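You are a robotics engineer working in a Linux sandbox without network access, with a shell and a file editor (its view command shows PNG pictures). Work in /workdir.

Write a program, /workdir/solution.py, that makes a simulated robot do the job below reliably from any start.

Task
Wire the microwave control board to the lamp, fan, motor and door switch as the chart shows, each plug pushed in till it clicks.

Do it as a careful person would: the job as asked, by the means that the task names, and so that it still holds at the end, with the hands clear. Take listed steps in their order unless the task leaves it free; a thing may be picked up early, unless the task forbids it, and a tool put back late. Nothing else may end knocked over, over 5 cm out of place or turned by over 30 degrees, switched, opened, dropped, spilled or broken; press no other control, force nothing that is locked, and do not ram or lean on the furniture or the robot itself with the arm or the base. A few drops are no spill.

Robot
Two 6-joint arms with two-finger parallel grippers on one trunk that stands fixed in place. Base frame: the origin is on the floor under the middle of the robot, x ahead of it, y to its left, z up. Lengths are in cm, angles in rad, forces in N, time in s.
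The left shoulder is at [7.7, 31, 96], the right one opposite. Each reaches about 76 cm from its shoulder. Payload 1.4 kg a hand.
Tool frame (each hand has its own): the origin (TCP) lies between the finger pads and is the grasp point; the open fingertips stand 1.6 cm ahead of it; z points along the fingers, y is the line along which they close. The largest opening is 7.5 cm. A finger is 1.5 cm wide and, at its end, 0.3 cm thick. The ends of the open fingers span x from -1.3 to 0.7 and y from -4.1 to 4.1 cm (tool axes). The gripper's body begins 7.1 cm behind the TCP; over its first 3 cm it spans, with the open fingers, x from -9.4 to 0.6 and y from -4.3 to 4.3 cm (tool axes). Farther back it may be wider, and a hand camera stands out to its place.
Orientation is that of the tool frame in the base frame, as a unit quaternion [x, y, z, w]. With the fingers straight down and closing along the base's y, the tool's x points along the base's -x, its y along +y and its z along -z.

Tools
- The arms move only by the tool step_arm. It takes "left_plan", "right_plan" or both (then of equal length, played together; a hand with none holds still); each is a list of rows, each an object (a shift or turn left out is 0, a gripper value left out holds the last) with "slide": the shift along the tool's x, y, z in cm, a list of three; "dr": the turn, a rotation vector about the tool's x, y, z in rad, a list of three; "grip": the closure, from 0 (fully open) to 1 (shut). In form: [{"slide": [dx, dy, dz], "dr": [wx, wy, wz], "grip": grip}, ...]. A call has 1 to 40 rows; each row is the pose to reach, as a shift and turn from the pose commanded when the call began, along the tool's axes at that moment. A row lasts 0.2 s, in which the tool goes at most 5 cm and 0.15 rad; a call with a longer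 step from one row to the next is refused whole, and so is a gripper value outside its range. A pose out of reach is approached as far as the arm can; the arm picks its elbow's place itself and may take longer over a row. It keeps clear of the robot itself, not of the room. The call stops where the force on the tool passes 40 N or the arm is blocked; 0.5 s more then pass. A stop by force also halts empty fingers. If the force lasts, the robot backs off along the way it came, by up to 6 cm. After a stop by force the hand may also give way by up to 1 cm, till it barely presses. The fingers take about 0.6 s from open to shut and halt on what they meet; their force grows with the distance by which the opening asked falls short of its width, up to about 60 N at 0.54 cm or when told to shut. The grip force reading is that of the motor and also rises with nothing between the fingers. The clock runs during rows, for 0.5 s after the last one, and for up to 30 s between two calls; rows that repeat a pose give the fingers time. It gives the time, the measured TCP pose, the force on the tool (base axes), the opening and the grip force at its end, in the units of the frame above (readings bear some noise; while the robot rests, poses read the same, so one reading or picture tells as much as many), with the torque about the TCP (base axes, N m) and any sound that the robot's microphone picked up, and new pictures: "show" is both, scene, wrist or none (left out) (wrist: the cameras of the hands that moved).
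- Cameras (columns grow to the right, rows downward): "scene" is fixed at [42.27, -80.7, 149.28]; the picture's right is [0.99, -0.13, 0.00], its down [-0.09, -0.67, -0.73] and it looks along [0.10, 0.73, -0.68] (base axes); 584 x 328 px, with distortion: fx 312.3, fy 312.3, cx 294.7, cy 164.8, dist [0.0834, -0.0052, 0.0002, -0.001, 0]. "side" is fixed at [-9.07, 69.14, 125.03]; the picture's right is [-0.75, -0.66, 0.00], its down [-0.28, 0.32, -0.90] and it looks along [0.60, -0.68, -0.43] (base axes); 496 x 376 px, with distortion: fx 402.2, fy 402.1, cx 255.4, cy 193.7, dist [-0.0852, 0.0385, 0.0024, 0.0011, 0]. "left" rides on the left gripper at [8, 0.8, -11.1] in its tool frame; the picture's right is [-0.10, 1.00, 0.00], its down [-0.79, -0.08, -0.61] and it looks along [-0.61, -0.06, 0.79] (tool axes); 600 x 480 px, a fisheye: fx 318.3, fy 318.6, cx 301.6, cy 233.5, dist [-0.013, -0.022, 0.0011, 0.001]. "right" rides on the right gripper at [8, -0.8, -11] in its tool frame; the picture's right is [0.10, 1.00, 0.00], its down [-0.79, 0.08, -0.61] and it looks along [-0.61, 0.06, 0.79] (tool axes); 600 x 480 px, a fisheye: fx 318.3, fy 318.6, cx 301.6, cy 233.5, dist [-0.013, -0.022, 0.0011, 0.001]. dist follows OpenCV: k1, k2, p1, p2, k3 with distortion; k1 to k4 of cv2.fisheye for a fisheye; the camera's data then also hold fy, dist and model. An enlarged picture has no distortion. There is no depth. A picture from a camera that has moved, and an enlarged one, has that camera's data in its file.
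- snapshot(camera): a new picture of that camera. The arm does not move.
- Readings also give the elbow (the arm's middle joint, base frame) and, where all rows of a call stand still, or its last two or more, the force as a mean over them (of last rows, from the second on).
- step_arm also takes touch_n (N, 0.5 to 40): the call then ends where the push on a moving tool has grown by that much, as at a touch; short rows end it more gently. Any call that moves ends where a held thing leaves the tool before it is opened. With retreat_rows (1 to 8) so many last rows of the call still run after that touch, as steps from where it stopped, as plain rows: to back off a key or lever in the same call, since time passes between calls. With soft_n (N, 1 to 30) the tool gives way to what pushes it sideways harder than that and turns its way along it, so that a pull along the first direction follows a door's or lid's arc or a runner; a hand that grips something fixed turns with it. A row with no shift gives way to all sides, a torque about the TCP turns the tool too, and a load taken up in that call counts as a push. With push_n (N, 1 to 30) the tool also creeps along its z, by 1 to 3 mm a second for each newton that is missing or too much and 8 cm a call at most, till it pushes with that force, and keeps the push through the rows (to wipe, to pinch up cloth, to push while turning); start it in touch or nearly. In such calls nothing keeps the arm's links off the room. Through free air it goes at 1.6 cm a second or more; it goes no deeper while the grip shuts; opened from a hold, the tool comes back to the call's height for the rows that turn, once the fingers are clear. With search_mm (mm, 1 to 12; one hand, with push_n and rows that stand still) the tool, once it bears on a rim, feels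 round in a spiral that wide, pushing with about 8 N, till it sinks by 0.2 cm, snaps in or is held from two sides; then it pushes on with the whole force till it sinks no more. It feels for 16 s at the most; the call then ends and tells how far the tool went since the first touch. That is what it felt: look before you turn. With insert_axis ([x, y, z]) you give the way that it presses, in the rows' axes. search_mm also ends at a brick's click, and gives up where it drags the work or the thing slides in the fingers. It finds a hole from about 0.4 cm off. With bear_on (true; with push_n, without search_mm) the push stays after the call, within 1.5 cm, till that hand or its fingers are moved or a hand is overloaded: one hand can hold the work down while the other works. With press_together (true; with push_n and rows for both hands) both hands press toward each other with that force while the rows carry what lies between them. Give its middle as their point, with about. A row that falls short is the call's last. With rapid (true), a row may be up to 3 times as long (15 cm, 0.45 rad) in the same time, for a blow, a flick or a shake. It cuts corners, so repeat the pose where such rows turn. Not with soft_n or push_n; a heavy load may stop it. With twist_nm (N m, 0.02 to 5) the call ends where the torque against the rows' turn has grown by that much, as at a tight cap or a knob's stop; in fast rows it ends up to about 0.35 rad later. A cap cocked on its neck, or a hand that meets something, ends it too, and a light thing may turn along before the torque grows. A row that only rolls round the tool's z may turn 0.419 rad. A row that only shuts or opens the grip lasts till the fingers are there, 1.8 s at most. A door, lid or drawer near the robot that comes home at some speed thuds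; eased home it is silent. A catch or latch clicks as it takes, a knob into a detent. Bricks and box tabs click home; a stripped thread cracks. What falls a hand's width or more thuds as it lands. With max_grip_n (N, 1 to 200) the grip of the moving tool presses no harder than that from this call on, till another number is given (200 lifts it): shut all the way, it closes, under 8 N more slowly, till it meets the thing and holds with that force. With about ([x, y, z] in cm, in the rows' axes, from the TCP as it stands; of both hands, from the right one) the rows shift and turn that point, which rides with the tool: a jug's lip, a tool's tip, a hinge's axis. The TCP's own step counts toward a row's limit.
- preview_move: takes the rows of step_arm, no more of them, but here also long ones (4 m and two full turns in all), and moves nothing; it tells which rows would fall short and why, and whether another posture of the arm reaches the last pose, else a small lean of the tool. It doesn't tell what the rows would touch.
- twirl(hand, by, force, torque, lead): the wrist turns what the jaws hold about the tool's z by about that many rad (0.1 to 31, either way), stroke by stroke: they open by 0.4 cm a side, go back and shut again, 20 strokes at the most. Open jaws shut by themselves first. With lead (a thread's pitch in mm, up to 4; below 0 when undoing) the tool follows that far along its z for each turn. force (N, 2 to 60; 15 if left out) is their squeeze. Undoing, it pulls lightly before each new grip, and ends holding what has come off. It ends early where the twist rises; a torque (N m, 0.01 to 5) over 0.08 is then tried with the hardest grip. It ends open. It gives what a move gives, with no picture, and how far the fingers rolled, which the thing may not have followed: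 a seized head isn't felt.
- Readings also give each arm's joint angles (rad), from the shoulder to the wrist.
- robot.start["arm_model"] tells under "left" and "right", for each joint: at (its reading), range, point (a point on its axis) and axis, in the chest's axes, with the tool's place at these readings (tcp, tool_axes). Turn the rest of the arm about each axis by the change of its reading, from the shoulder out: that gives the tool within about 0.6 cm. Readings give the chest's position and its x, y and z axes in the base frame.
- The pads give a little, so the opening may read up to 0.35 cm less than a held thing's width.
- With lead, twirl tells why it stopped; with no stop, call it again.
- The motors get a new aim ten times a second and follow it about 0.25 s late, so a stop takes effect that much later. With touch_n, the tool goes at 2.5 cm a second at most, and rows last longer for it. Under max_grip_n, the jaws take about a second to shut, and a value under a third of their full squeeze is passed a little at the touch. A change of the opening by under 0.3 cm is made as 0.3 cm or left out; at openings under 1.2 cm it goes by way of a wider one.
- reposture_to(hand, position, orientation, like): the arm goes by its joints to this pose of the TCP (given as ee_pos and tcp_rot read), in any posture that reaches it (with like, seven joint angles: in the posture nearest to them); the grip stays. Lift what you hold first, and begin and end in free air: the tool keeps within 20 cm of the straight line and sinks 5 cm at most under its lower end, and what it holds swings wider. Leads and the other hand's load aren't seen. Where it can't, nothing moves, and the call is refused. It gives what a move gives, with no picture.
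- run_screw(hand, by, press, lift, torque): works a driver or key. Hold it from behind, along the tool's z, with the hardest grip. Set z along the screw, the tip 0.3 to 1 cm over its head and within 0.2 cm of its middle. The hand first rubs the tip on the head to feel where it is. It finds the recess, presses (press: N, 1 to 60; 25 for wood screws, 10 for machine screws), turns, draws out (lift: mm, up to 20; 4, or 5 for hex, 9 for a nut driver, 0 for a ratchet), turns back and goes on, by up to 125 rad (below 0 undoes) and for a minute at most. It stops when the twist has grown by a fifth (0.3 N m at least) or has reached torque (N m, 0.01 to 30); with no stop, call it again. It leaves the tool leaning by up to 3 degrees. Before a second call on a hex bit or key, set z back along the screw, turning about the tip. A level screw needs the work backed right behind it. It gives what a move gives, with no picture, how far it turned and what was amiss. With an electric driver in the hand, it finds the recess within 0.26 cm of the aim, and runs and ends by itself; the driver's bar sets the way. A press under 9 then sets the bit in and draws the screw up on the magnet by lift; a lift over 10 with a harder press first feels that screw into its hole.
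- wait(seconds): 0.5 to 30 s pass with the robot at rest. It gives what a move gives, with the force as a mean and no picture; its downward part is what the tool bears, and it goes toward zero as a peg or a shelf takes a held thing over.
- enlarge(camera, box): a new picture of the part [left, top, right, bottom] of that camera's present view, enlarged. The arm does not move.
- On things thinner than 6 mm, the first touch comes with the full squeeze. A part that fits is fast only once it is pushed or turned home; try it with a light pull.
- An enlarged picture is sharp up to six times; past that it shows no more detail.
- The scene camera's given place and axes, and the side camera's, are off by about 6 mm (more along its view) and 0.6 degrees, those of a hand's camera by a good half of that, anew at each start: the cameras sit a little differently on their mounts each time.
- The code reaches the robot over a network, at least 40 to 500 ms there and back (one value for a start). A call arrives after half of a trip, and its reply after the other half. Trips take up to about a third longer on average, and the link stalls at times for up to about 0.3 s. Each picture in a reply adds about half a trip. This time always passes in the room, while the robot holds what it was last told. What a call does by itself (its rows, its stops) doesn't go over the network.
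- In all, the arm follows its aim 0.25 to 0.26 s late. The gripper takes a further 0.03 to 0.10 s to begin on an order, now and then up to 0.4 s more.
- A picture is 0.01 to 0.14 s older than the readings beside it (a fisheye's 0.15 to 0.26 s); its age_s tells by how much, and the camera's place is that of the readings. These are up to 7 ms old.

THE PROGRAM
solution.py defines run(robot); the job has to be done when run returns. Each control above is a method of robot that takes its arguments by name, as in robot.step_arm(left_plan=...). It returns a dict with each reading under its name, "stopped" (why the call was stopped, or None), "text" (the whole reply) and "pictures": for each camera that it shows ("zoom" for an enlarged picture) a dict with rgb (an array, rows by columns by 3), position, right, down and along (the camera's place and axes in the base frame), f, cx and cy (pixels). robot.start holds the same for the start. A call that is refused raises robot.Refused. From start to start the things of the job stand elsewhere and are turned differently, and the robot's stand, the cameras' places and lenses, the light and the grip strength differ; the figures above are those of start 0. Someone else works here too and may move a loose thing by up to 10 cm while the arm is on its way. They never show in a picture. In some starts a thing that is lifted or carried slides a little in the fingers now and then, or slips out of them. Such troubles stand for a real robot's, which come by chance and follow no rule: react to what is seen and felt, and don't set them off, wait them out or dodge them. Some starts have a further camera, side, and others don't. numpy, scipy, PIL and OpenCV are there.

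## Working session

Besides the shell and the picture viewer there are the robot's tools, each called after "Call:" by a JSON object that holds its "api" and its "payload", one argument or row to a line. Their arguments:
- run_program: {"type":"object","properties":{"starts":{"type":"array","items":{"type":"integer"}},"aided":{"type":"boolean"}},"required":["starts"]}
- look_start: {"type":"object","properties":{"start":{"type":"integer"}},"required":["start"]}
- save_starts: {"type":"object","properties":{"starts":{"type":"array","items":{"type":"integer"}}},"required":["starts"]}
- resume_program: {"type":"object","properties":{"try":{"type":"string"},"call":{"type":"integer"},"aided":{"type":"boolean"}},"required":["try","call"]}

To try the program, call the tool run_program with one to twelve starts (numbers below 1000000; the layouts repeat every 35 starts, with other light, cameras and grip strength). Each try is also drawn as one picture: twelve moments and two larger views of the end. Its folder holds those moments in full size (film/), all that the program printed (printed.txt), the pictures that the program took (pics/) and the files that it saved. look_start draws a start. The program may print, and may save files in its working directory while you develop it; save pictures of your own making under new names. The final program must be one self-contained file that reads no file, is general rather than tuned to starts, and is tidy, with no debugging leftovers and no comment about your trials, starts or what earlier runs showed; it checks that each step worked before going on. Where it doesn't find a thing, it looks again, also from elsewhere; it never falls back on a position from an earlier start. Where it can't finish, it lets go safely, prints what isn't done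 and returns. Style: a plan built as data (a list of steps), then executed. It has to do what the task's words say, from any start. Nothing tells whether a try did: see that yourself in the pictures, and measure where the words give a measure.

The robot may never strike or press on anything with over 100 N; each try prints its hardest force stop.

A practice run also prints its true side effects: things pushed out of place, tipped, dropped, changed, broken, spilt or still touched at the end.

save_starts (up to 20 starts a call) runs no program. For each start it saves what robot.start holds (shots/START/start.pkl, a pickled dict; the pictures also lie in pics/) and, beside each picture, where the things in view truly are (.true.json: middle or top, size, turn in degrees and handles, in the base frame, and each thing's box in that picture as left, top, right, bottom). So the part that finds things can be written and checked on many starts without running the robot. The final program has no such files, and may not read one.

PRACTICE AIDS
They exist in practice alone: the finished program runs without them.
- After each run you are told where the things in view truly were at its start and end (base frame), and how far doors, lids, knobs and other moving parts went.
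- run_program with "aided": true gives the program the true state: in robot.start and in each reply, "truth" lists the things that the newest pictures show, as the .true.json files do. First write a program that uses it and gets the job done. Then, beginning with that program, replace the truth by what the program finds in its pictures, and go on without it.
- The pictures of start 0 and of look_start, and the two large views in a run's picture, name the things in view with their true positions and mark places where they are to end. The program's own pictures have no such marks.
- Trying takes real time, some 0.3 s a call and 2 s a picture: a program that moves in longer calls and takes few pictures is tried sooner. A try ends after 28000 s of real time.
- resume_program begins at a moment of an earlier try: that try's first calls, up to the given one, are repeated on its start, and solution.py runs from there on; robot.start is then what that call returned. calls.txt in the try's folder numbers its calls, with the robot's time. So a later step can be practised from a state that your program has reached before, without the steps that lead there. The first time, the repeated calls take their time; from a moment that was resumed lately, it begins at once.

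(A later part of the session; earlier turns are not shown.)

```bash
cd /workdir && wc -l src/*.py && cat build.sh && cat src/a_vision.py
```

```text
  444 src/a_vision.py
  237 src/b_hand.py
  719 src/c_job.py
   39 src/d_plan.py
 1439 total
#!/bin/bash
# build.sh            -> a b c d + dbg.py
# build.sh final      -> without debug lines
# build.sh FILE       -> a b c d + dbg.py + FILE (defines experiment(robot))
cd /workdir
if [ "$1" = final ]; then cat src/[a-d]_*.py | grep -v '#D$' > solution.py
else cat src/[a-d]_*.py dbg.py $1 > solution.py; fi
python3 -c "import ast;ast.parse(open('/workdir/solution.py').read())" && wc -l solution.py
"""Wire the microwave control board: plug four two-ended harnesses into the test rig as the chart shows.

Lengths are in cm and angles in rad. A pose is a 4 x 4 matrix. The frames of the rig and of a plug have
x along the way a plug goes in, y to the left and z up.
"""
import re
from itertools import combinations, product

import cv2
import numpy as np
from numpy.linalg import inv, norm
from scipy.sparse.csgraph import dijkstra, minimum_spanning_tree
from scipy.spatial import ConvexHull
from scipy.spatial.distance import cdist
from scipy.spatial.transform import Rotation

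# ---------------------------------------------------------------- geometry


def rot(vector):
    return Rotation.from_rotvec(vector).as_matrix()


def rotvec(R):
    return Rotation.from_matrix(R).as_rotvec()


def pose(R=np.eye(3), p=(0, 0, 0)):
    T = np.eye(4)
    T[:3, :3], T[:3, 3] = R, p
    return T


def shift(x=0.0, y=0.0, z=0.0):
    return pose(p=(x, y, z))


def turn(x=0.0, y=0.0, z=0.0):
    return pose(rot([x, y, z]))


def twist(v):
    return pose(rot(v[3:]), v[:3])


def untwist(T):
    return np.r_[T[:3, 3], rotvec(T[:3, :3])]


def apply(T, points):
    return np.asarray(points) @ T[:3, :3].T + T[:3, 3]


def unit(v):
    return v / np.maximum(norm(v, axis=-1, keepdims=True), 1e-12)


def heading(T):
    return np.arctan2(T[1, 0], T[0, 0])


def level(x, y, z, yaw=0.0):
    return pose(rot([0, 0, yaw]), (x, y, z))


def upright(T):
    return level(*T[:3, 3], heading(T))


def apart(A, B):
    return norm(A[:3, 3] - B[:3, 3])


def gap(points, others):
    """The least distance between two sets of points."""
    return cdist(np.reshape(points, (-1, 3)), np.reshape(others, (-1, 3))).min(initial=99)


def blend(A, B, t):
    """The pose at the share t of the straight way from A to B."""
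    return pose(rot(rotvec(B[:3, :3] @ A[:3, :3].T) * t) @ A[:3, :3], A[:3, 3] + (B[:3, 3] - A[:3, 3]) * t)


# ---------------------------------------------------------------- pictures

# Paints as (lightness, hue in degrees, chroma) against the grey table, in log-opponent colour.
PAINTS = dict(table=(0, 0, 0), white=(0.25, 0, 0), label=(0.08, 0, 0), black=(-0.65, 0, 0), wood=(0, 68, 0.42),
              pcb=(-0.2, 172, 0.5), relay=(-0.1, -118, 0.5), yellow=(0, 84, 1.0), blue=(-0.18, -118, 0.64),
              red=(-0.3, 34, 0.88), green=(-0.24, 153, 0.44))
OPPONENT = np.array([[0.2, 0.2, 0.2], [0.71, -0.71, 0], [0.41, 0.41, -0.82]], np.float32)


def paint_tone(name):
    light, hue, chroma = PAINTS[name]
    return np.array([light, chroma * np.cos(np.radians(hue)), chroma * np.sin(np.radians(hue))])


class View:
    """A picture with its lens. Its tone is given against the grey of the table."""

    def __init__(self, picture, grey=None):
        self.rgb = picture["rgb"]
        axes = np.array([picture["right"], picture["down"], picture["along"]]).T
        self.given = pose(Rotation.from_matrix(axes).as_matrix(), picture["position"])
        self.f = np.array([picture["f"], picture.get("fy", picture["f"])])
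        self.c = np.array([picture["cx"], picture["cy"]])
        self.lens = [*picture["dist"][::-1], 1] if picture.get("model") == "fisheye" else None
        self.scale = max(1.0, self.f[0] / 640)
        tone = np.log(cv2.GaussianBlur(self.rgb.astype(np.float32), (0, 0), 0.7) + 12) @ OPPONENT.T
        if grey is None:
            grey = np.median(tone[(tone[..., 0] > 2.5) & (norm(tone[..., 1:], axis=2) < 0.25)], axis=0)
        self.grey, self.tone = grey, tone - grey
        self.size = np.array(tone.shape[1::-1])

    def project(self, X):
        if self.lens is None:
            return X[..., :2] / np.maximum(X[..., 2:], 1e-3) * self.f + self.c
        r = np.maximum(np.hypot(X[..., 0], X[..., 1]), 1e-9)
        a = np.minimum(np.arctan2(r, X[..., 2]), 1.4)
        return X[..., :2] * (a * np.polyval(self.lens, a * a) / r)[..., None] * self.f + self.c

    def ray(self, uv):
        m = (np.asarray(uv, float) - self.c) / self.f
        if self.lens is not None:
            r = a = np.maximum(norm(m, axis=-1, keepdims=True), 1e-9)
            for _ in range(5):
                a = np.minimum(r / np.polyval(self.lens, a * a), 1.4)
            m = m * np.tan(a) / r
        return unit(np.concatenate([m, np.ones_like(m[..., :1])], axis=-1))

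    def shows(self, uv, margin=3):
        inside = ((uv > margin) & (uv < self.size - 1 - margin)).all(axis=-1)
        return inside if self.lens is None else inside & (norm(uv - self.c, axis=-1) < 0.99 * self.f[0] - margin)

    def mask(self, paint):
        _, hue, chroma = PAINTS[paint]
        a, b = self.tone[..., 1], self.tone[..., 2]
        off = (np.degrees(np.arctan2(b, a)) - hue + 180) % 360 - 180
        return ((np.abs(off) < (10 if paint == "yellow" else 16)) & (np.hypot(a, b) > 0.5 * chroma)).astype(np.uint8)


def sample(image, uv):
    uv = uv.astype(np.float32)
    return cv2.remap(image, uv[..., 0], uv[..., 1], cv2.INTER_LINEAR, borderMode=cv2.BORDER_REPLICATE)


def block(xs, ys, zs, radius=0.0):
    """The corners of a box, with its edges rounded by the radius."""
    arc = np.radians([0, 30, 60, 90]) if radius else [0.0]
    ball = radius * np.array([(np.cos(a) * np.cos(b), np.sin(a) * np.cos(b), np.sin(b)) for a in arc for b in arc])
    middle, half = np.mean([xs, ys, zs], axis=1), np.ptp([xs, ys, zs], axis=1) / 2 - radius
    return np.concatenate([middle + (half + ball) * (x, y, z) for x in (-1, 1) for y in (-1, 1) for z in (-1, 1)])


def rod(*rings):
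    """The corners of a twelve-sided rod along x, from rings (x, radius)."""
    return np.array([(x, r * np.cos(a), r * np.sin(a)) for x, r in rings for a in np.arange(12) * np.pi / 6])


def both(half):
    return -half, half


class Model:
    """A thing made of convex parts (paint, corners). A part with no paint only hides."""

    def __init__(self, parts, spacing):
        self.tones = np.array([paint_tone(p) if p else [np.nan] * 3 for p, _ in parts] + [paint_tone("table")])
        planes, edges = [], []
        for paint, corners in parts:
            hull = ConvexHull(corners)
            planes.append(np.unique(hull.equations.round(6), axis=0))
            for i, neighbours in enumerate(hull.neighbors if paint else ()):
                for j in neighbours[neighbours > i]:
                    a, b = corners[np.intersect1d(hull.simplices[i], hull.simplices[j])]
                    if norm(a - b) > 0.14 and norm(hull.equations[i] - hull.equations[j]) > 1e-3:
                        count = int(np.clip(norm(a - b) / spacing, 2 + (norm(a - b) > 0.5), 17 / spacing))
                        for t in (np.arange(count) + 0.8) / (count + 0.6):
                            edges.append([*(a + t * (b - a)), *unit(b - a), *hull.equations[i], *hull.equations[j]])
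        self.planes, self.first = np.concatenate(planes), np.cumsum([0] + [len(p) for p in planes[:-1]])
        self.points, self.along, self.face_a, self.face_b = np.split(np.array(edges), [3, 6, 10], axis=1)

    def cast(self, eye, rays):
        """The part that each ray meets first (-1 for none), and how far off."""
        rate = rays @ self.planes[:, :3].T + 1e-12
        t = -(self.planes @ [*eye, 1]) / rate
        near = np.maximum.reduceat(np.where(rate < 0, t, -1e6), self.first, axis=1)
        far = np.minimum.reduceat(np.where(rate > 0, t, 1e6), self.first, axis=1)
        t = np.where((near <= far) & (near > 0), near, 1e6)
        return np.where(t.min(axis=1) < 1e6, t.argmin(axis=1), -1), t.min(axis=1)

    def distance(self, points):
        """How far points lie outside the thing, at least."""
        return np.maximum.reduceat(points @ self.planes[:, :3].T + self.planes[:, 3], self.first, axis=1).min(axis=1)

    def covers(self, T, X):
        """Which points in the camera's frame lie behind the thing, with the thing at T."""
        back = inv(T)
        return self.cast(back[:3, 3], unit(X @ back[:3, :3].T))[1] < norm(X, axis=1)

    def outline(self, T, hidden=None, view=None):
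        """The edge points seen with the model at T in the camera: places, directions across, steps in tone."""
        eye = inv(T)[:, 3]
        rim = (self.face_a @ eye > 0) != (self.face_b @ eye > 0)
        if view is not None:
            rim &= view.shows(view.project(apply(T, self.points)))
        points, rays = self.points[rim], self.points[rim] - eye[:3]
        across = unit(np.cross(self.along[rim], rays))
        (a, ta), (b, tb) = (self.cast(eye[:3], unit(rays + s * across)) for s in (0.001, -0.001))
        step = np.nan_to_num(self.tones[a] - self.tones[b])
        seen = (np.minimum(ta, tb) > norm(rays, axis=1) - 0.03) & (norm(step, axis=1) > 0.12)
        if hidden is not None:
            seen &= ~hidden(apply(T, points))
        return points[seen], across[seen], step[seen]


def find_edges(view, T, points, across, step, reach):
    """Look across each outline point for its step in tone. Gives the pixels, the normals and which were found."""
    uv = view.project(apply(T, points))
    t = unit(view.project(apply(T, points + 0.01 * np.cross(across, unit(points - inv(T)[:3, 3])))) - uv)
    n = np.c_[-t[:, 1], t[:, 0]]
    n *= np.sign(((view.project(apply(T, points + 0.01 * across)) - uv) * n).sum(axis=1))[:, None]
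    gap = int(round(6 * np.sqrt(view.scale)))
    way = np.arange(-int(2 * reach) - gap, int(2 * reach) + gap + 1) / 2
    line = uv[:, None] + n[:, None] * way[:, None]
    profile = sum(sample(view.tone, line + (k * view.scale * t)[:, None]) for k in (-1, 0, 1)) / 3
    profile = (profile * (step / (step ** 2).sum(axis=1)[:, None])[:, None]).sum(axis=2)
    rise, way = profile[:, gap:] - profile[:, :-gap], (way[gap:] + way[:-gap]) / 2
    mid = rise[:, 1:-1]
    merit = np.minimum(mid, 0.6) * (1 - 0.5 * (way[1:-1] / (reach + gap / 4)) ** 2)
    merit = np.where((mid >= rise[:, 2:]) & (mid > rise[:, :-2]), merit, 0)
    j, rows = merit.argmax(axis=1) + 1, np.arange(len(uv))
    a, b, c = rise[rows, j - 1], rise[rows, j], rise[rows, j + 1]
    offset = way[j] + np.clip(0.25 * (a - c) / np.minimum(a - 2 * b + c, -1e-6), -0.5, 0.5)
    return uv + n * offset[:, None], n, merit.max(axis=1) > 0.15


def fit(pairs, T, spread, hidden=None, prior=None, reaches=(7, 4, 3, 2)):
    """Refine a thing's pose T in the camera by its edges, from pairs of model and view. It is held near the prior
    by the spread of each of its six freedoms. Gives the pose and the share of the outline that is borne out."""
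    prior, stiffness = T if prior is None else prior, 1 / np.square(spread)
    for reach in reaches:
        matches, total = [], 0
        for model, view in pairs:
            points, across, step = model.outline(T, hidden, view)
            if len(points):
                uv, n, found = find_edges(view, T, points, across, step, reach * view.scale)
                matches.append((view, points[found], uv[found], n[found]))
                total += len(points)
        if total < 20:
            return T, 0.0

        def misses(T):
            return np.concatenate([((v.project(apply(T, P)) - uv) * n).sum(axis=1) / v.scale for v, P, uv, n in matches])

        for width in (0.5, 0.5, 0.3, 0.3):
            r = misses(T)
            J = np.array([misses(T @ twist(d)) - r for d in np.eye(6) * 1e-4]).T / 1e-4
            w = 4 / (1 + (r / (width * reach)) ** 2) ** 2
            T = T @ twist(-np.linalg.solve(J.T @ (J * w[:, None]) + np.diag(stiffness),
                                           J.T @ (w * r) + stiffness * untwist(inv(prior) @ T)))
    return T, (np.abs(misses(T)) < 1).sum() / total


def best_pose(model, view, poses, sway, hidden=None, blur=2.5):
    """Of the poses, each with the camera swayed by up to that angle, the one whose outline lies best on edges."""
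    image = cv2.GaussianBlur(view.tone, (0, 0), blur)
    slopes = [cv2.Sobel(image, cv2.CV_32F, dx, 1 - dx, scale=blur / 3.2) for dx in (1, 0)]
    count = int(sway * view.f[0] / (1.3 * blur))
    angles = np.arange(-count, count + 1) * 1.3 * blur / view.f[0]
    sways = Rotation.from_rotvec([(x, y, 0) for x in angles for y in angles]).as_matrix()
    ranked = []
    for T in poses:
        outline = model.outline(T, hidden)
        keep = np.flatnonzero(view.shows(view.project(apply(T, outline[0])), -10))
        if len(keep) < 20:
            ranked.append((0.0, T))
            continue
        points, across, step = (a[keep[::1 + len(keep) // 300]] for a in outline)
        X = apply(T, points)
        n = unit(view.project(apply(T, points + 0.01 * across)) - view.project(X))
        uv = view.project(np.einsum("kij,nj->kni", sways, X))
        step = step / (step ** 2).sum(axis=1)[:, None]
        rise = sum((sample(slopes[k], uv) * step).sum(axis=2) * n[:, k] for k in (0, 1))
        merit = (np.clip(rise, -0.3, 0.6) * view.shows(uv)).mean(axis=1)
        ranked.append((merit.max(), pose(sways[merit.argmax()]) @ T))
    return [T for _, T in sorted(ranked, key=lambda item: -item[0])]


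# ---------------------------------------------------------------- the things

TABLE = 74.0                                       # height of the bench
FACE, HOLE = -5.72, 3.56                           # the sockets' fronts and the height of their holes, in the rig
SOCKETS = (20.5, 13.0, 5.7, 1.9, -1.9, -5.7, -13.0, -20.5)   # from left to right, as on the chart
SHOULDER, TIP = 0.8, 1.6                           # where a plug's body and its nose end, from its middle
LEAD = 37.0                                        # length of a harness between the middles of its plugs
COLOURS = ("yellow", "blue", "green", "red")


def rig_model(spacing):
    boxes = [("wood", both(5.74), both(23.5), (0.2, 2.0)), ("pcb", (-5.6, 4.0), both(8.47), (2.46, 2.62)),
             ("relay", (0.75, 3.47), (3.48, 6.78), (2.62, 5.0)),
             (None, (-1.5, 5.7), (9.5, 16.5), (2, 7.2)), (None, (0, 4), (18.8, 22.4), (2, 7.2)),
             (None, (-0.5, 5), (-15.6, -10.4), (2, 4)), (None, (0, 4), (-22, -19), (2, 3.6)),
             (None, (0.5, 4.2), (-6.8, 2.5), (2.6, 4.3))]
    for y in SOCKETS:
        boxes += [("white", (FACE, FACE + 1.7), (y - 1.19, y + 1.19), (2.62 if abs(y) < 8 else 2.0, 4.58)),
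                  ("black", (FACE - 0.001, FACE), (y - 0.565, y + 0.565), (HOLE - 0.36, HOLE + 0.36)),
                  ("label", (-5.741, -5.74), (y - 1.695, y + 1.695), (0.53, 1.7))]
    return Model([(paint, block(*ranges)) for paint, *ranges in boxes], spacing)


def plug_model(colour):
    return Model([(colour, block((-1.6, SHOULDER), both(0.745), both(0.655), 0.11)),
                  ("white", block((SHOULDER - 0.01, TIP - 0.03), both(0.505), both(0.302))),
                  ("black", rod((-1.59, 0.339), (-2.3, 0.339), (-2.35, 0.29))),
                  (None, rod((-2.34, 0.23), (-3.8, 0.3))),
                  *((colour, block((x - 0.046, x + 0.046), both(0.78), both(0.66))) for x in (-1.25, -0.95, -0.65))], 0.07)


RIG, RIG_CLOSE = rig_model(0.35), rig_model(0.1)
PLUGS = {colour: plug_model(colour) for colour in COLOURS}
PLUG_HULL = Model([("black", block((-1.7, SHOULDER + 0.05), both(0.83), both(0.72))),
                   ("black", block((-4, TIP), both(0.55), both(0.35)))], 1.0)


def on_plane(camera, rays, z):
    """Where rays of a camera meet the level plane at height z."""
    d = rays @ camera[:3, :3].T
    return camera[:3, 3] + d * ((z - camera[2, 3]) / np.minimum(d[..., 2:], -1e-3))


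def thick_spots(view, camera, colour, z):
    """The places at height z where a patch of that colour is as thick as a plug, the thickest first."""
    mask = cv2.morphologyEx(view.mask(colour), cv2.MORPH_CLOSE, np.ones((3, 3), np.uint8))
    depth = cv2.GaussianBlur(cv2.distanceTransform(np.pad(mask, 1), cv2.DIST_L2, 5)[1:-1, 1:-1], (0, 0), view.scale)
    v, u = np.nonzero((depth >= cv2.dilate(depth, np.ones((5, 5), np.uint8))) & (depth > 1.5))
    rays = view.ray(np.c_[u, v])
    places = on_plane(camera, rays, z)
    radii = depth[v, u] * norm(places - camera[:3, 3], axis=1) / view.f[0]
    if view.lens is None:
        radii *= rays[:, 2] ** 1.5
    spots = []
    for i in np.argsort(-radii):
        if 0.42 < radii[i] < 1.35 and all(norm(places[i] - p) > 1.5 for p in spots):
            spots.append(places[i])
    return spots


def thinned(points, cell):
    """The mean of the points in each cell of a grid."""
    group = np.unique(np.round(points / cell), axis=0, return_inverse=True)[1].ravel()
    return np.array([np.bincount(group, points[:, k]) for k in range(3)]).T / np.bincount(group)[:, None]


def trace(points, starts):
    """How far along a lead each of its points lies from the nearest start; inf where it is cut off from them."""
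    if not len(points) or not len(starts):
        return np.full(len(points), np.inf)
    tree = minimum_spanning_tree(cdist(points, points)).toarray()
    return dijkstra(np.where(tree < 2.5, tree, 0), directed=False, indices=cdist(starts, points).argmin(axis=1), min_only=True)


def passes_under(points, others):
    """How often a lead is cut off from view by another."""
    tree = minimum_spanning_tree(cdist(points, points)).tocoo()
    return sum(0.33 < length < 1.2 and gap((points[i] + points[j]) / 2, others) < 0.2
               for i, j, length in zip(tree.row, tree.col, tree.data))


def thin_stretches(places):
    """From the places of a lead's pixels, level poses along its straight stretches, about a centimetre apart."""
    places, stretches = thinned(places, 0.08), []
    for seed in thinned(places, 1.0):
        near = places[norm(places - seed, axis=1) < 1.5]
        if len(near) > 12:
            sizes, axes = np.linalg.eigh(np.cov(near.T))
            if sizes[2] > 0.65 ** 2 and sizes[1] < 0.27 ** 2:
                stretches.append(level(*near.mean(axis=0), np.arctan2(axes[1, 2], axes[0, 2])))
    return stretches


def plug_marks(view, T, colour):
    """How well a plug at T in the camera has its colour on the body, a pale nose and a dark boot (0 to 1)."""
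    model, eye = PLUGS[colour], inv(T)[:3, 3]
    grid = np.stack(np.meshgrid(np.arange(-2.15, 1.6, 0.1), (-0.2, 0, 0.2), (-0.15, 0.15)), axis=-1).reshape(-1, 3)
    box, _ = model.cast(eye, unit(grid - eye))
    uv = view.project(apply(T, grid))[None]
    tone, painted = sample(view.tone, uv)[0], sample(view.mask(colour), uv)[0] > 0
    body = (box == 0) | (box > 3)
    light = np.median(tone[body, 0]) - PAINTS[colour][0]
    pale = (norm(tone[:, 1:], axis=1) < 0.6 * PAINTS[colour][2]) & (tone[:, 0] > light - 0.1)
    parts = [painted[body], pale[box == 1], (tone[:, 0] < light - 0.3)[box == 2]]
    return np.mean([part.mean() for part in parts if len(part) > 3])


def find_plug(view, camera, colour, spot, hidden=None, yaws=np.arange(0, 6.28, 0.2618)):
    """Fit a plug that lies near a spot, flat or on its side. Gives its pose in the camera and the fit's merit."""
    model, best = PLUGS[colour], (None, 0.0)
    blur = 0.09 * view.f[0] / norm(spot - camera[:3, 3])
    for roll in (0, np.pi / 2):
        poses = [inv(camera) @ level(*spot, yaw) @ shift(0.4) @ turn(x=roll) for yaw in yaws]
        for T in best_pose(model, view, poses, 0.6 / norm(spot - camera[:3, 3]), hidden, max(blur, 1.2))[:3]:
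            T, merit = fit([(model, view)], T, (1, 1, 1, 0.07, 0.07, 0.2), hidden, reaches=(6, 4, 3, 2, 2))
            merit *= min(1.0, 0.15 + plug_marks(view, T, colour))
            if merit > best[1]:
                best = (T, merit)
    return best


def find_rig(view, camera, hidden):
    """Search a wide picture for the rig by its green board. Gives its pose in the camera and the fit's merit."""
    mask = cv2.morphologyEx(view.mask("pcb"), cv2.MORPH_CLOSE, np.ones((5, 5), np.uint8))
    count, labels, stats, _ = cv2.connectedComponentsWithStats(cv2.morphologyEx(mask, cv2.MORPH_OPEN, np.ones((5, 5), np.uint8)))
    best = (None, 0.0)
    for label in 1 + np.argsort(-stats[1:, cv2.CC_STAT_AREA])[:2]:
        v, u = np.nonzero(labels == label)
        x, y, _ = np.median(on_plane(camera, view.ray(np.c_[u, v]), TABLE + 2.6), axis=0)
        poses = [inv(camera) @ level(x, y, TABLE + dz, yaw) @ shift(1) for yaw in np.arange(-0.6, 0.61, 0.04) for dz in (-1, 1)]
        for T in best_pose(RIG, view, poses, 0.12, hidden, 3.0)[:3]:
            found = fit([(RIG, view)], T, (3, 3, 3, 0.2, 0.2, 0.2), hidden, reaches=(9, 7, 5, 4, 3, 2))
            best = max(best, found, key=lambda item: item[1])
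        if best[1] > 0.55:
            break
    return best


def behind_gripper(mount, width):
    """A test for the points in a hand camera's frame that its own gripper hides."""
    eye = mount[:3, 3]

    def hidden(X):
        d = apply(mount, X) - eye
        d = np.where(np.abs(d) < 1e-6, 1e-6, d)
        t = (0.65 - eye[0]) / d[:, 0]
        out, z = np.abs(eye[1] + t * d[:, 1]) - width / 2, eye[2] + t * d[:, 2]
        hit = (t > 0) & (t < 1.1) & ((z < -3.3) & (out < 3.6) | (z < 1.8) & (out > -0.1) & (out < 1.1 - 0.4 * z))
        for side in (-1, 1):
            t = (side * (width / 2 - 0.1) - eye[1]) / d[:, 1]
            x, z = eye[0] + t * d[:, 0], eye[2] + t * d[:, 2]
            hit |= (t > 0) & (t < 1) & (z < 1.8) & (x < 0.8) & (x > z - 2.1)
        return hit

    return hidden
```

```bash
cd /workdir && cat src/b_hand.py
```

```text
# ---------------------------------------------------------------- the arms

JOINTS = [0, 1, 3, 4, 5, 6]                                    # the six joints among the seven readings
SLACK = np.array([5.5, 20, 11, 12, 9, 8]) / 1000               # how far friction lets each joint trail its aim
STIFFNESS = np.array([80, 75, 75, 15, 12.5, 15]) * 100.0       # N cm per rad
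WEIGHTS = np.array([1, 1, 1, 20, 20, 20.0])                    # how a miss in turn counts against one in place
DOWN = turn(y=np.pi)                                           # fingers down, closing along y
OPEN = 7.5


class Trouble(Exception):
    """A step did not work out."""


def facing(x, y, z, yaw=0.0, pitch=0.0):
    """A tool pose with the fingers down, tilted forward by pitch and turned by yaw."""
    return level(x, y, z, yaw) @ turn(y=-pitch) @ DOWN


class Arm:
    """One arm, led by its joints so that their friction and give can be allowed for."""

    def __init__(self, robot, side):
        self.robot, self.side, self.sign = robot, side, 1 if side == "left" else -1
        model, chest = robot.start["arm_model"][side], np.array([0, 0, robot.start["chest position"][2]])
        self.zero, self.limits = np.array(model["at"])[JOINTS], np.array(model["range"])[JOINTS]
        self.points, self.axes = np.array(model["point"])[JOINTS] + chest, unit(np.array(model["axis"])[JOINTS])
        self.tool = pose(Rotation.from_matrix(np.array(model["tool_axes"]).T).as_matrix(), model["tcp"] + chest)
        self.tilt, self.rise = np.zeros(3), 0.0                # how the hand truly lies against its readings
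        self.aim, self.clicks = self.zero.copy(), 0
        self.read(robot.start)

    def read(self, reply):
        self.reply = reply
        self.clicks += bool(re.search(r"heard:.*(snap|click)", reply["text"]))
        self.width = reply[self.side + "_width"]
        self.force = np.array(reply.get(self.side + "_mean force", reply[self.side + "_contact_force"]))
        q = np.array(reply[self.side + "_joint angles"])[JOINTS]
        T, J = self.forward(q)
        self.reading = pose(T[:3, :3], reply[self.side + "_ee_pos"])
        self.q = q + self.joint_step(J, self.reading, T, 3.0)
        return reply

    def forward(self, q):
        """The tool's pose at these joint angles, and its Jacobian."""
        R, t, axes, points = np.eye(3), np.zeros(3), [], []
        for axis, point, Ri in zip(self.axes, self.points, rot(self.axes * (q - self.zero)[:, None])):
            axes.append(R @ axis)
            points.append(R @ point + t)
            R, t = R @ Ri, t + R @ (point - Ri @ point)
        T = pose(R, t) @ self.tool
        return T, np.vstack([np.cross(axes, T[:3, 3] - points).T, np.transpose(axes)])

    @staticmethod
    def joint_step(J, goal, T, damping):
        miss, J = np.r_[goal[:3, 3] - T[:3, 3], rotvec(goal[:3, :3] @ T[:3, :3].T)] * WEIGHTS, J * WEIGHTS[:, None]
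        return np.linalg.solve(J.T @ J + damping * np.eye(6), J.T @ miss)

    def corrected(self, T, way=1):
        """The true pose for a reading (way 1), or the reading for a true pose (way -1)."""
        azimuth = np.arctan2(T[1, 3] - self.points[0, 1], T[0, 3] - self.points[0, 0])
        return pose(rot(rot([0, 0, azimuth]) @ self.tilt * way) @ T[:3, :3], T[:3, 3] + [0, 0, self.rise * way])

    @property
    def pose(self):
        return self.corrected(self.reading)

    def solve(self, T, q=None, margin=0.03, bend=0.55):
        """The joint angles that come nearest to a tool pose, that far inside the joints' ranges and with the elbow
        that much bent, and by how much they miss it."""
        goal = self.corrected(T, -1)
        if q is None:
            azimuth = np.arctan2(T[1, 3] - self.points[0, 1], T[0, 3] - self.points[0, 0])
            roll = (azimuth - np.arctan2(-T[0, 1], T[1, 1]) + np.pi) % (2 * np.pi) - np.pi
            q = np.array([azimuth, 0.7, 1.3, 0.8, np.pi / 2, roll])
        low, high = self.limits[:, 0] + margin, self.limits[:, 1] - margin
        low[2] = bend
        for _ in range(20):
            q = np.clip(q, low, high)
            now, J = self.forward(q)
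            step = self.joint_step(J, goal, now, 0.2)
            step = self.joint_step(J * ~((q <= low) & (step < 0) | (q >= high) & (step > 0)), goal, now, 0.2)
            if np.abs(step).max() < 1e-5:
                break
            q = q + step * min(1.0, 0.4 / np.abs(step).max())
        return np.clip(q, low, high), norm(untwist(inv(now) @ goal) * WEIGHTS)

    def reaches(self, T):
        """Whether the arm takes that pose with ease."""
        return norm(T[:3, 3] - self.points[0]) < 76 and self.solve(T, margin=0.1, bend=0.85)[1] < 0.05

    def nearest(self, T, q):
        """The joint angles for a pose, or for one close to it where it is just out of reach."""
        q, miss = self.solve(T, q)
        if miss > 8:
            raise Trouble(f"the {self.side} arm can't reach there")
        return q

    def play(self, aims, width=None):
        """Send joint aims as rows, cut to the rows' limits, with the fingers going to that opening."""
        rows, grip = [], {} if width is None else dict(grip=1 - width / OPEN)
        for aim in aims:
            last = rows[-1] if rows else self.aim
            step = untwist(inv(self.forward(last)[0]) @ self.forward(aim)[0])
            count = int(max(norm(step[:3]) / 4.5, norm(step[3:]) / 0.135)) + 1
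            rows += [last + (aim - last) * (i + 1) / count for i in range(count)]
        for first in range(0, len(rows), 40):
            origin, part = inv(self.forward(self.aim)[0]), rows[first:first + 40]
            steps = [untwist(origin @ self.forward(aim)[0]).tolist() for aim in part]
            plan = [dict(slide=s[:3], dr=s[3:], **grip) for s in steps]
            self.read(self.robot.step_arm(**{self.side + "_plan": plan}))
            self.aim = part[-1]
            if self.reply["stopped"]:
                self.aim = self.q.copy()
                break
        return self.reply

    def route(self, goals, stride=3.0):
        """The joint angles along straight ways through the goals."""
        way, last = [self.q], self.pose
        for goal in goals:
            step = untwist(inv(last) @ goal)
            count = int(max(norm(step[:3]) / stride, norm(step[3:]) / (0.04 * stride))) + 1
            for i in range(count):
                way.append(self.nearest(blend(last, goal, (i + 1) / count), way[-1]))
            last = goal
        return way

    def follow(self, way, width=None):
        """Go along joint angles, with each aim ahead by its joint's slack, easing into the last one."""
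        way = [*way[:-1], *(way[-1] + (way[-2] - way[-1]) * share for share in (0.4, 0.1, 0))]
        aims, lead, anchor = [], self.aim - self.q, way[0]
        for q in way[1:]:
            moving = np.abs(q - anchor) > 0.0012
            lead, anchor = np.where(moving, SLACK * np.sign(q - anchor), lead), np.where(moving, q, anchor)
            aims.append(q + lead)
        return self.play(aims + aims[-1:] * 2, width)

    def move(self, *goals, stride=3.0, width=None, free=False):
        """Go straight through the goals. A move through free air also shows where the motors' aims truly stand."""
        way = self.route(goals, stride)
        if self.follow(way, width)["stopped"]:
            raise Trouble(f"the {self.side} arm was stopped: {self.reply['stopped']}")
        if free and (np.abs(self.q - way[-1]) > 1.5 * SLACK).any(): log('  resync', (1000 * (self.q - way[-1])).round()) #D
        if free:
            self.aim = self.aim + np.where(np.abs(self.q - way[-1]) > 1.5 * SLACK, self.q - way[-1], 0)

    def settle(self, goal, within=0.07, loose=(0, 0, 0), tries=5):
        """Go to a pose and nudge the joints until the readings agree with it, less so along the loose direction.
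        Shoulder and elbow move in jerks, so the last bit is left to the other joints."""
        self.move(goal, stride=1.5)
        weigh = np.diag([1, 1, 1, 2.0, 2.0, 2.0])
        weigh[:3, :3] -= 0.7 * np.outer(loose, loose)
        for _ in range(tries):
            now, J = self.pose, weigh @ self.forward(self.q)[1]
            miss = weigh @ np.r_[goal[:3, 3] - now[:3, 3], rotvec(goal[:3, :3] @ now[:3, :3].T)]
            if norm(miss) < within:
                break
            for used in ([0, 3, 4, 5], [0, 1, 3, 4, 5], [0, 1, 2, 3, 4, 5]):
                step = np.zeros(6)
                step[used] = np.linalg.solve(J[:, used].T @ J[:, used] + 0.05 * np.eye(len(used)), J[:, used].T @ miss)
                if norm(miss - J @ step) < 0.8 * within:
                    break
            way, lead = np.sign(step), self.aim - self.q
            lead = way * np.maximum(0.7 * SLACK + np.abs(step), way * lead + np.minimum(np.abs(step), 0.004))
            self.play([np.where(np.abs(step) * norm(J, axis=0) > 0.25 * within, self.q + lead, self.aim)])
        self.nudges = _ #D

    def push(self, q, forces):
        """From the joint angles q, set the aims so far off that the soft joints press with these forces in turn."""
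        leads = np.array(forces) @ self.forward(q)[1][:3] / STIFFNESS
        return self.play(q + leads + 0.8 * np.clip(1.5 * leads, -SLACK, SLACK))

    def grip(self, width):
        return self.play([self.aim] * 3, width)


class Hand(Arm):
    """An arm with its camera."""

    def __init__(self, robot, side):
        super().__init__(robot, side)
        self.view = View(robot.start["pictures"][side])
        self.mount = inv(self.reading) @ self.view.given

    @property
    def camera(self):
        return self.pose @ self.mount

    @property
    def hidden(self):
        return behind_gripper(self.mount, self.width)

    def look(self):
        self.view = View(self.robot.snapshot(camera=self.side)["pictures"][self.side])
        return self.view

    def zoom(self, points, least=100):
        """An enlarged picture that holds these points (base frame)."""
        uv = self.view.project(apply(inv(self.camera), points))
        half = min(max(least, *np.ptp(uv, axis=0)) / 2, 200)
        middle = np.clip((uv.min(axis=0) + uv.max(axis=0)) / 2, half, self.view.size - half)
        box = np.r_[middle - half, middle + half].round().astype(int).tolist()
        return View(self.robot.enlarge(camera=self.side, box=box)["pictures"]["zoom"], self.view.grey)

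    def learn(self, T, height, tilt=1.0):
        """Correct the readings by a thing at T in the camera that is known to lie level at that height."""
        azimuth = np.arctan2(self.reading[1, 3] - self.points[0, 1], self.reading[0, 3] - self.points[0, 0])
        self.tilt = self.tilt + tilt * rot([0, 0, -azimuth]) @ np.cross((self.camera @ T)[:3, 2], [0, 0, 1])
        self.rise += height - (self.camera @ T)[2, 3]
        return upright(self.camera @ T)

    def calibrate(self):
        """Find where the camera truly sits on the hand from the two open fingertips, seen against the bench."""
        tips = np.array([[0.62, side * (self.width / 2 + 0.13), 1.6] for side in (-1, 1)])
        view = self.zoom(apply(self.pose, np.r_[tips + [0, -0.8, 0], tips + [0, 0.8, 0]]))
        rays = []
        for u, v in view.project(apply(inv(self.mount), tips)).astype(int):
            top, left = max(v - 55, 0), max(u - 45, 0)
            patch = view.tone[top:v + 55, left:u + 45]
            low, high = np.percentile(patch[..., 0], (3, 60))
            dark = (patch[..., 0] < (low + high) / 2) & (norm(patch[..., 1:], axis=2) < 0.25)
            _, labels, stats, _ = cv2.connectedComponentsWithStats(dark.astype(np.uint8))
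            if high - low < 0.15 or len(stats) < 2:
                return False
            rows, columns = np.nonzero(labels == 1 + stats[1:, cv2.CC_STAT_AREA].argmax())
            rays.append(view.ray([left + columns[rows <= rows.min() + 4].mean(), top + rows.min()]))
        rays = np.array(rays) @ self.mount[:3, :3].T
        across = [np.eye(3) - np.outer(ray, ray) for ray in rays]
        eye = np.linalg.solve(sum(across), sum(A @ tip for A, tip in zip(across, tips)))
        log(self.side, 'mount', self.mount[:3, 3], eye) #D
        if norm(eye - self.mount[:3, 3]) > 1.3:
            return False
        self.mount[:3, 3] = eye
        return True
```

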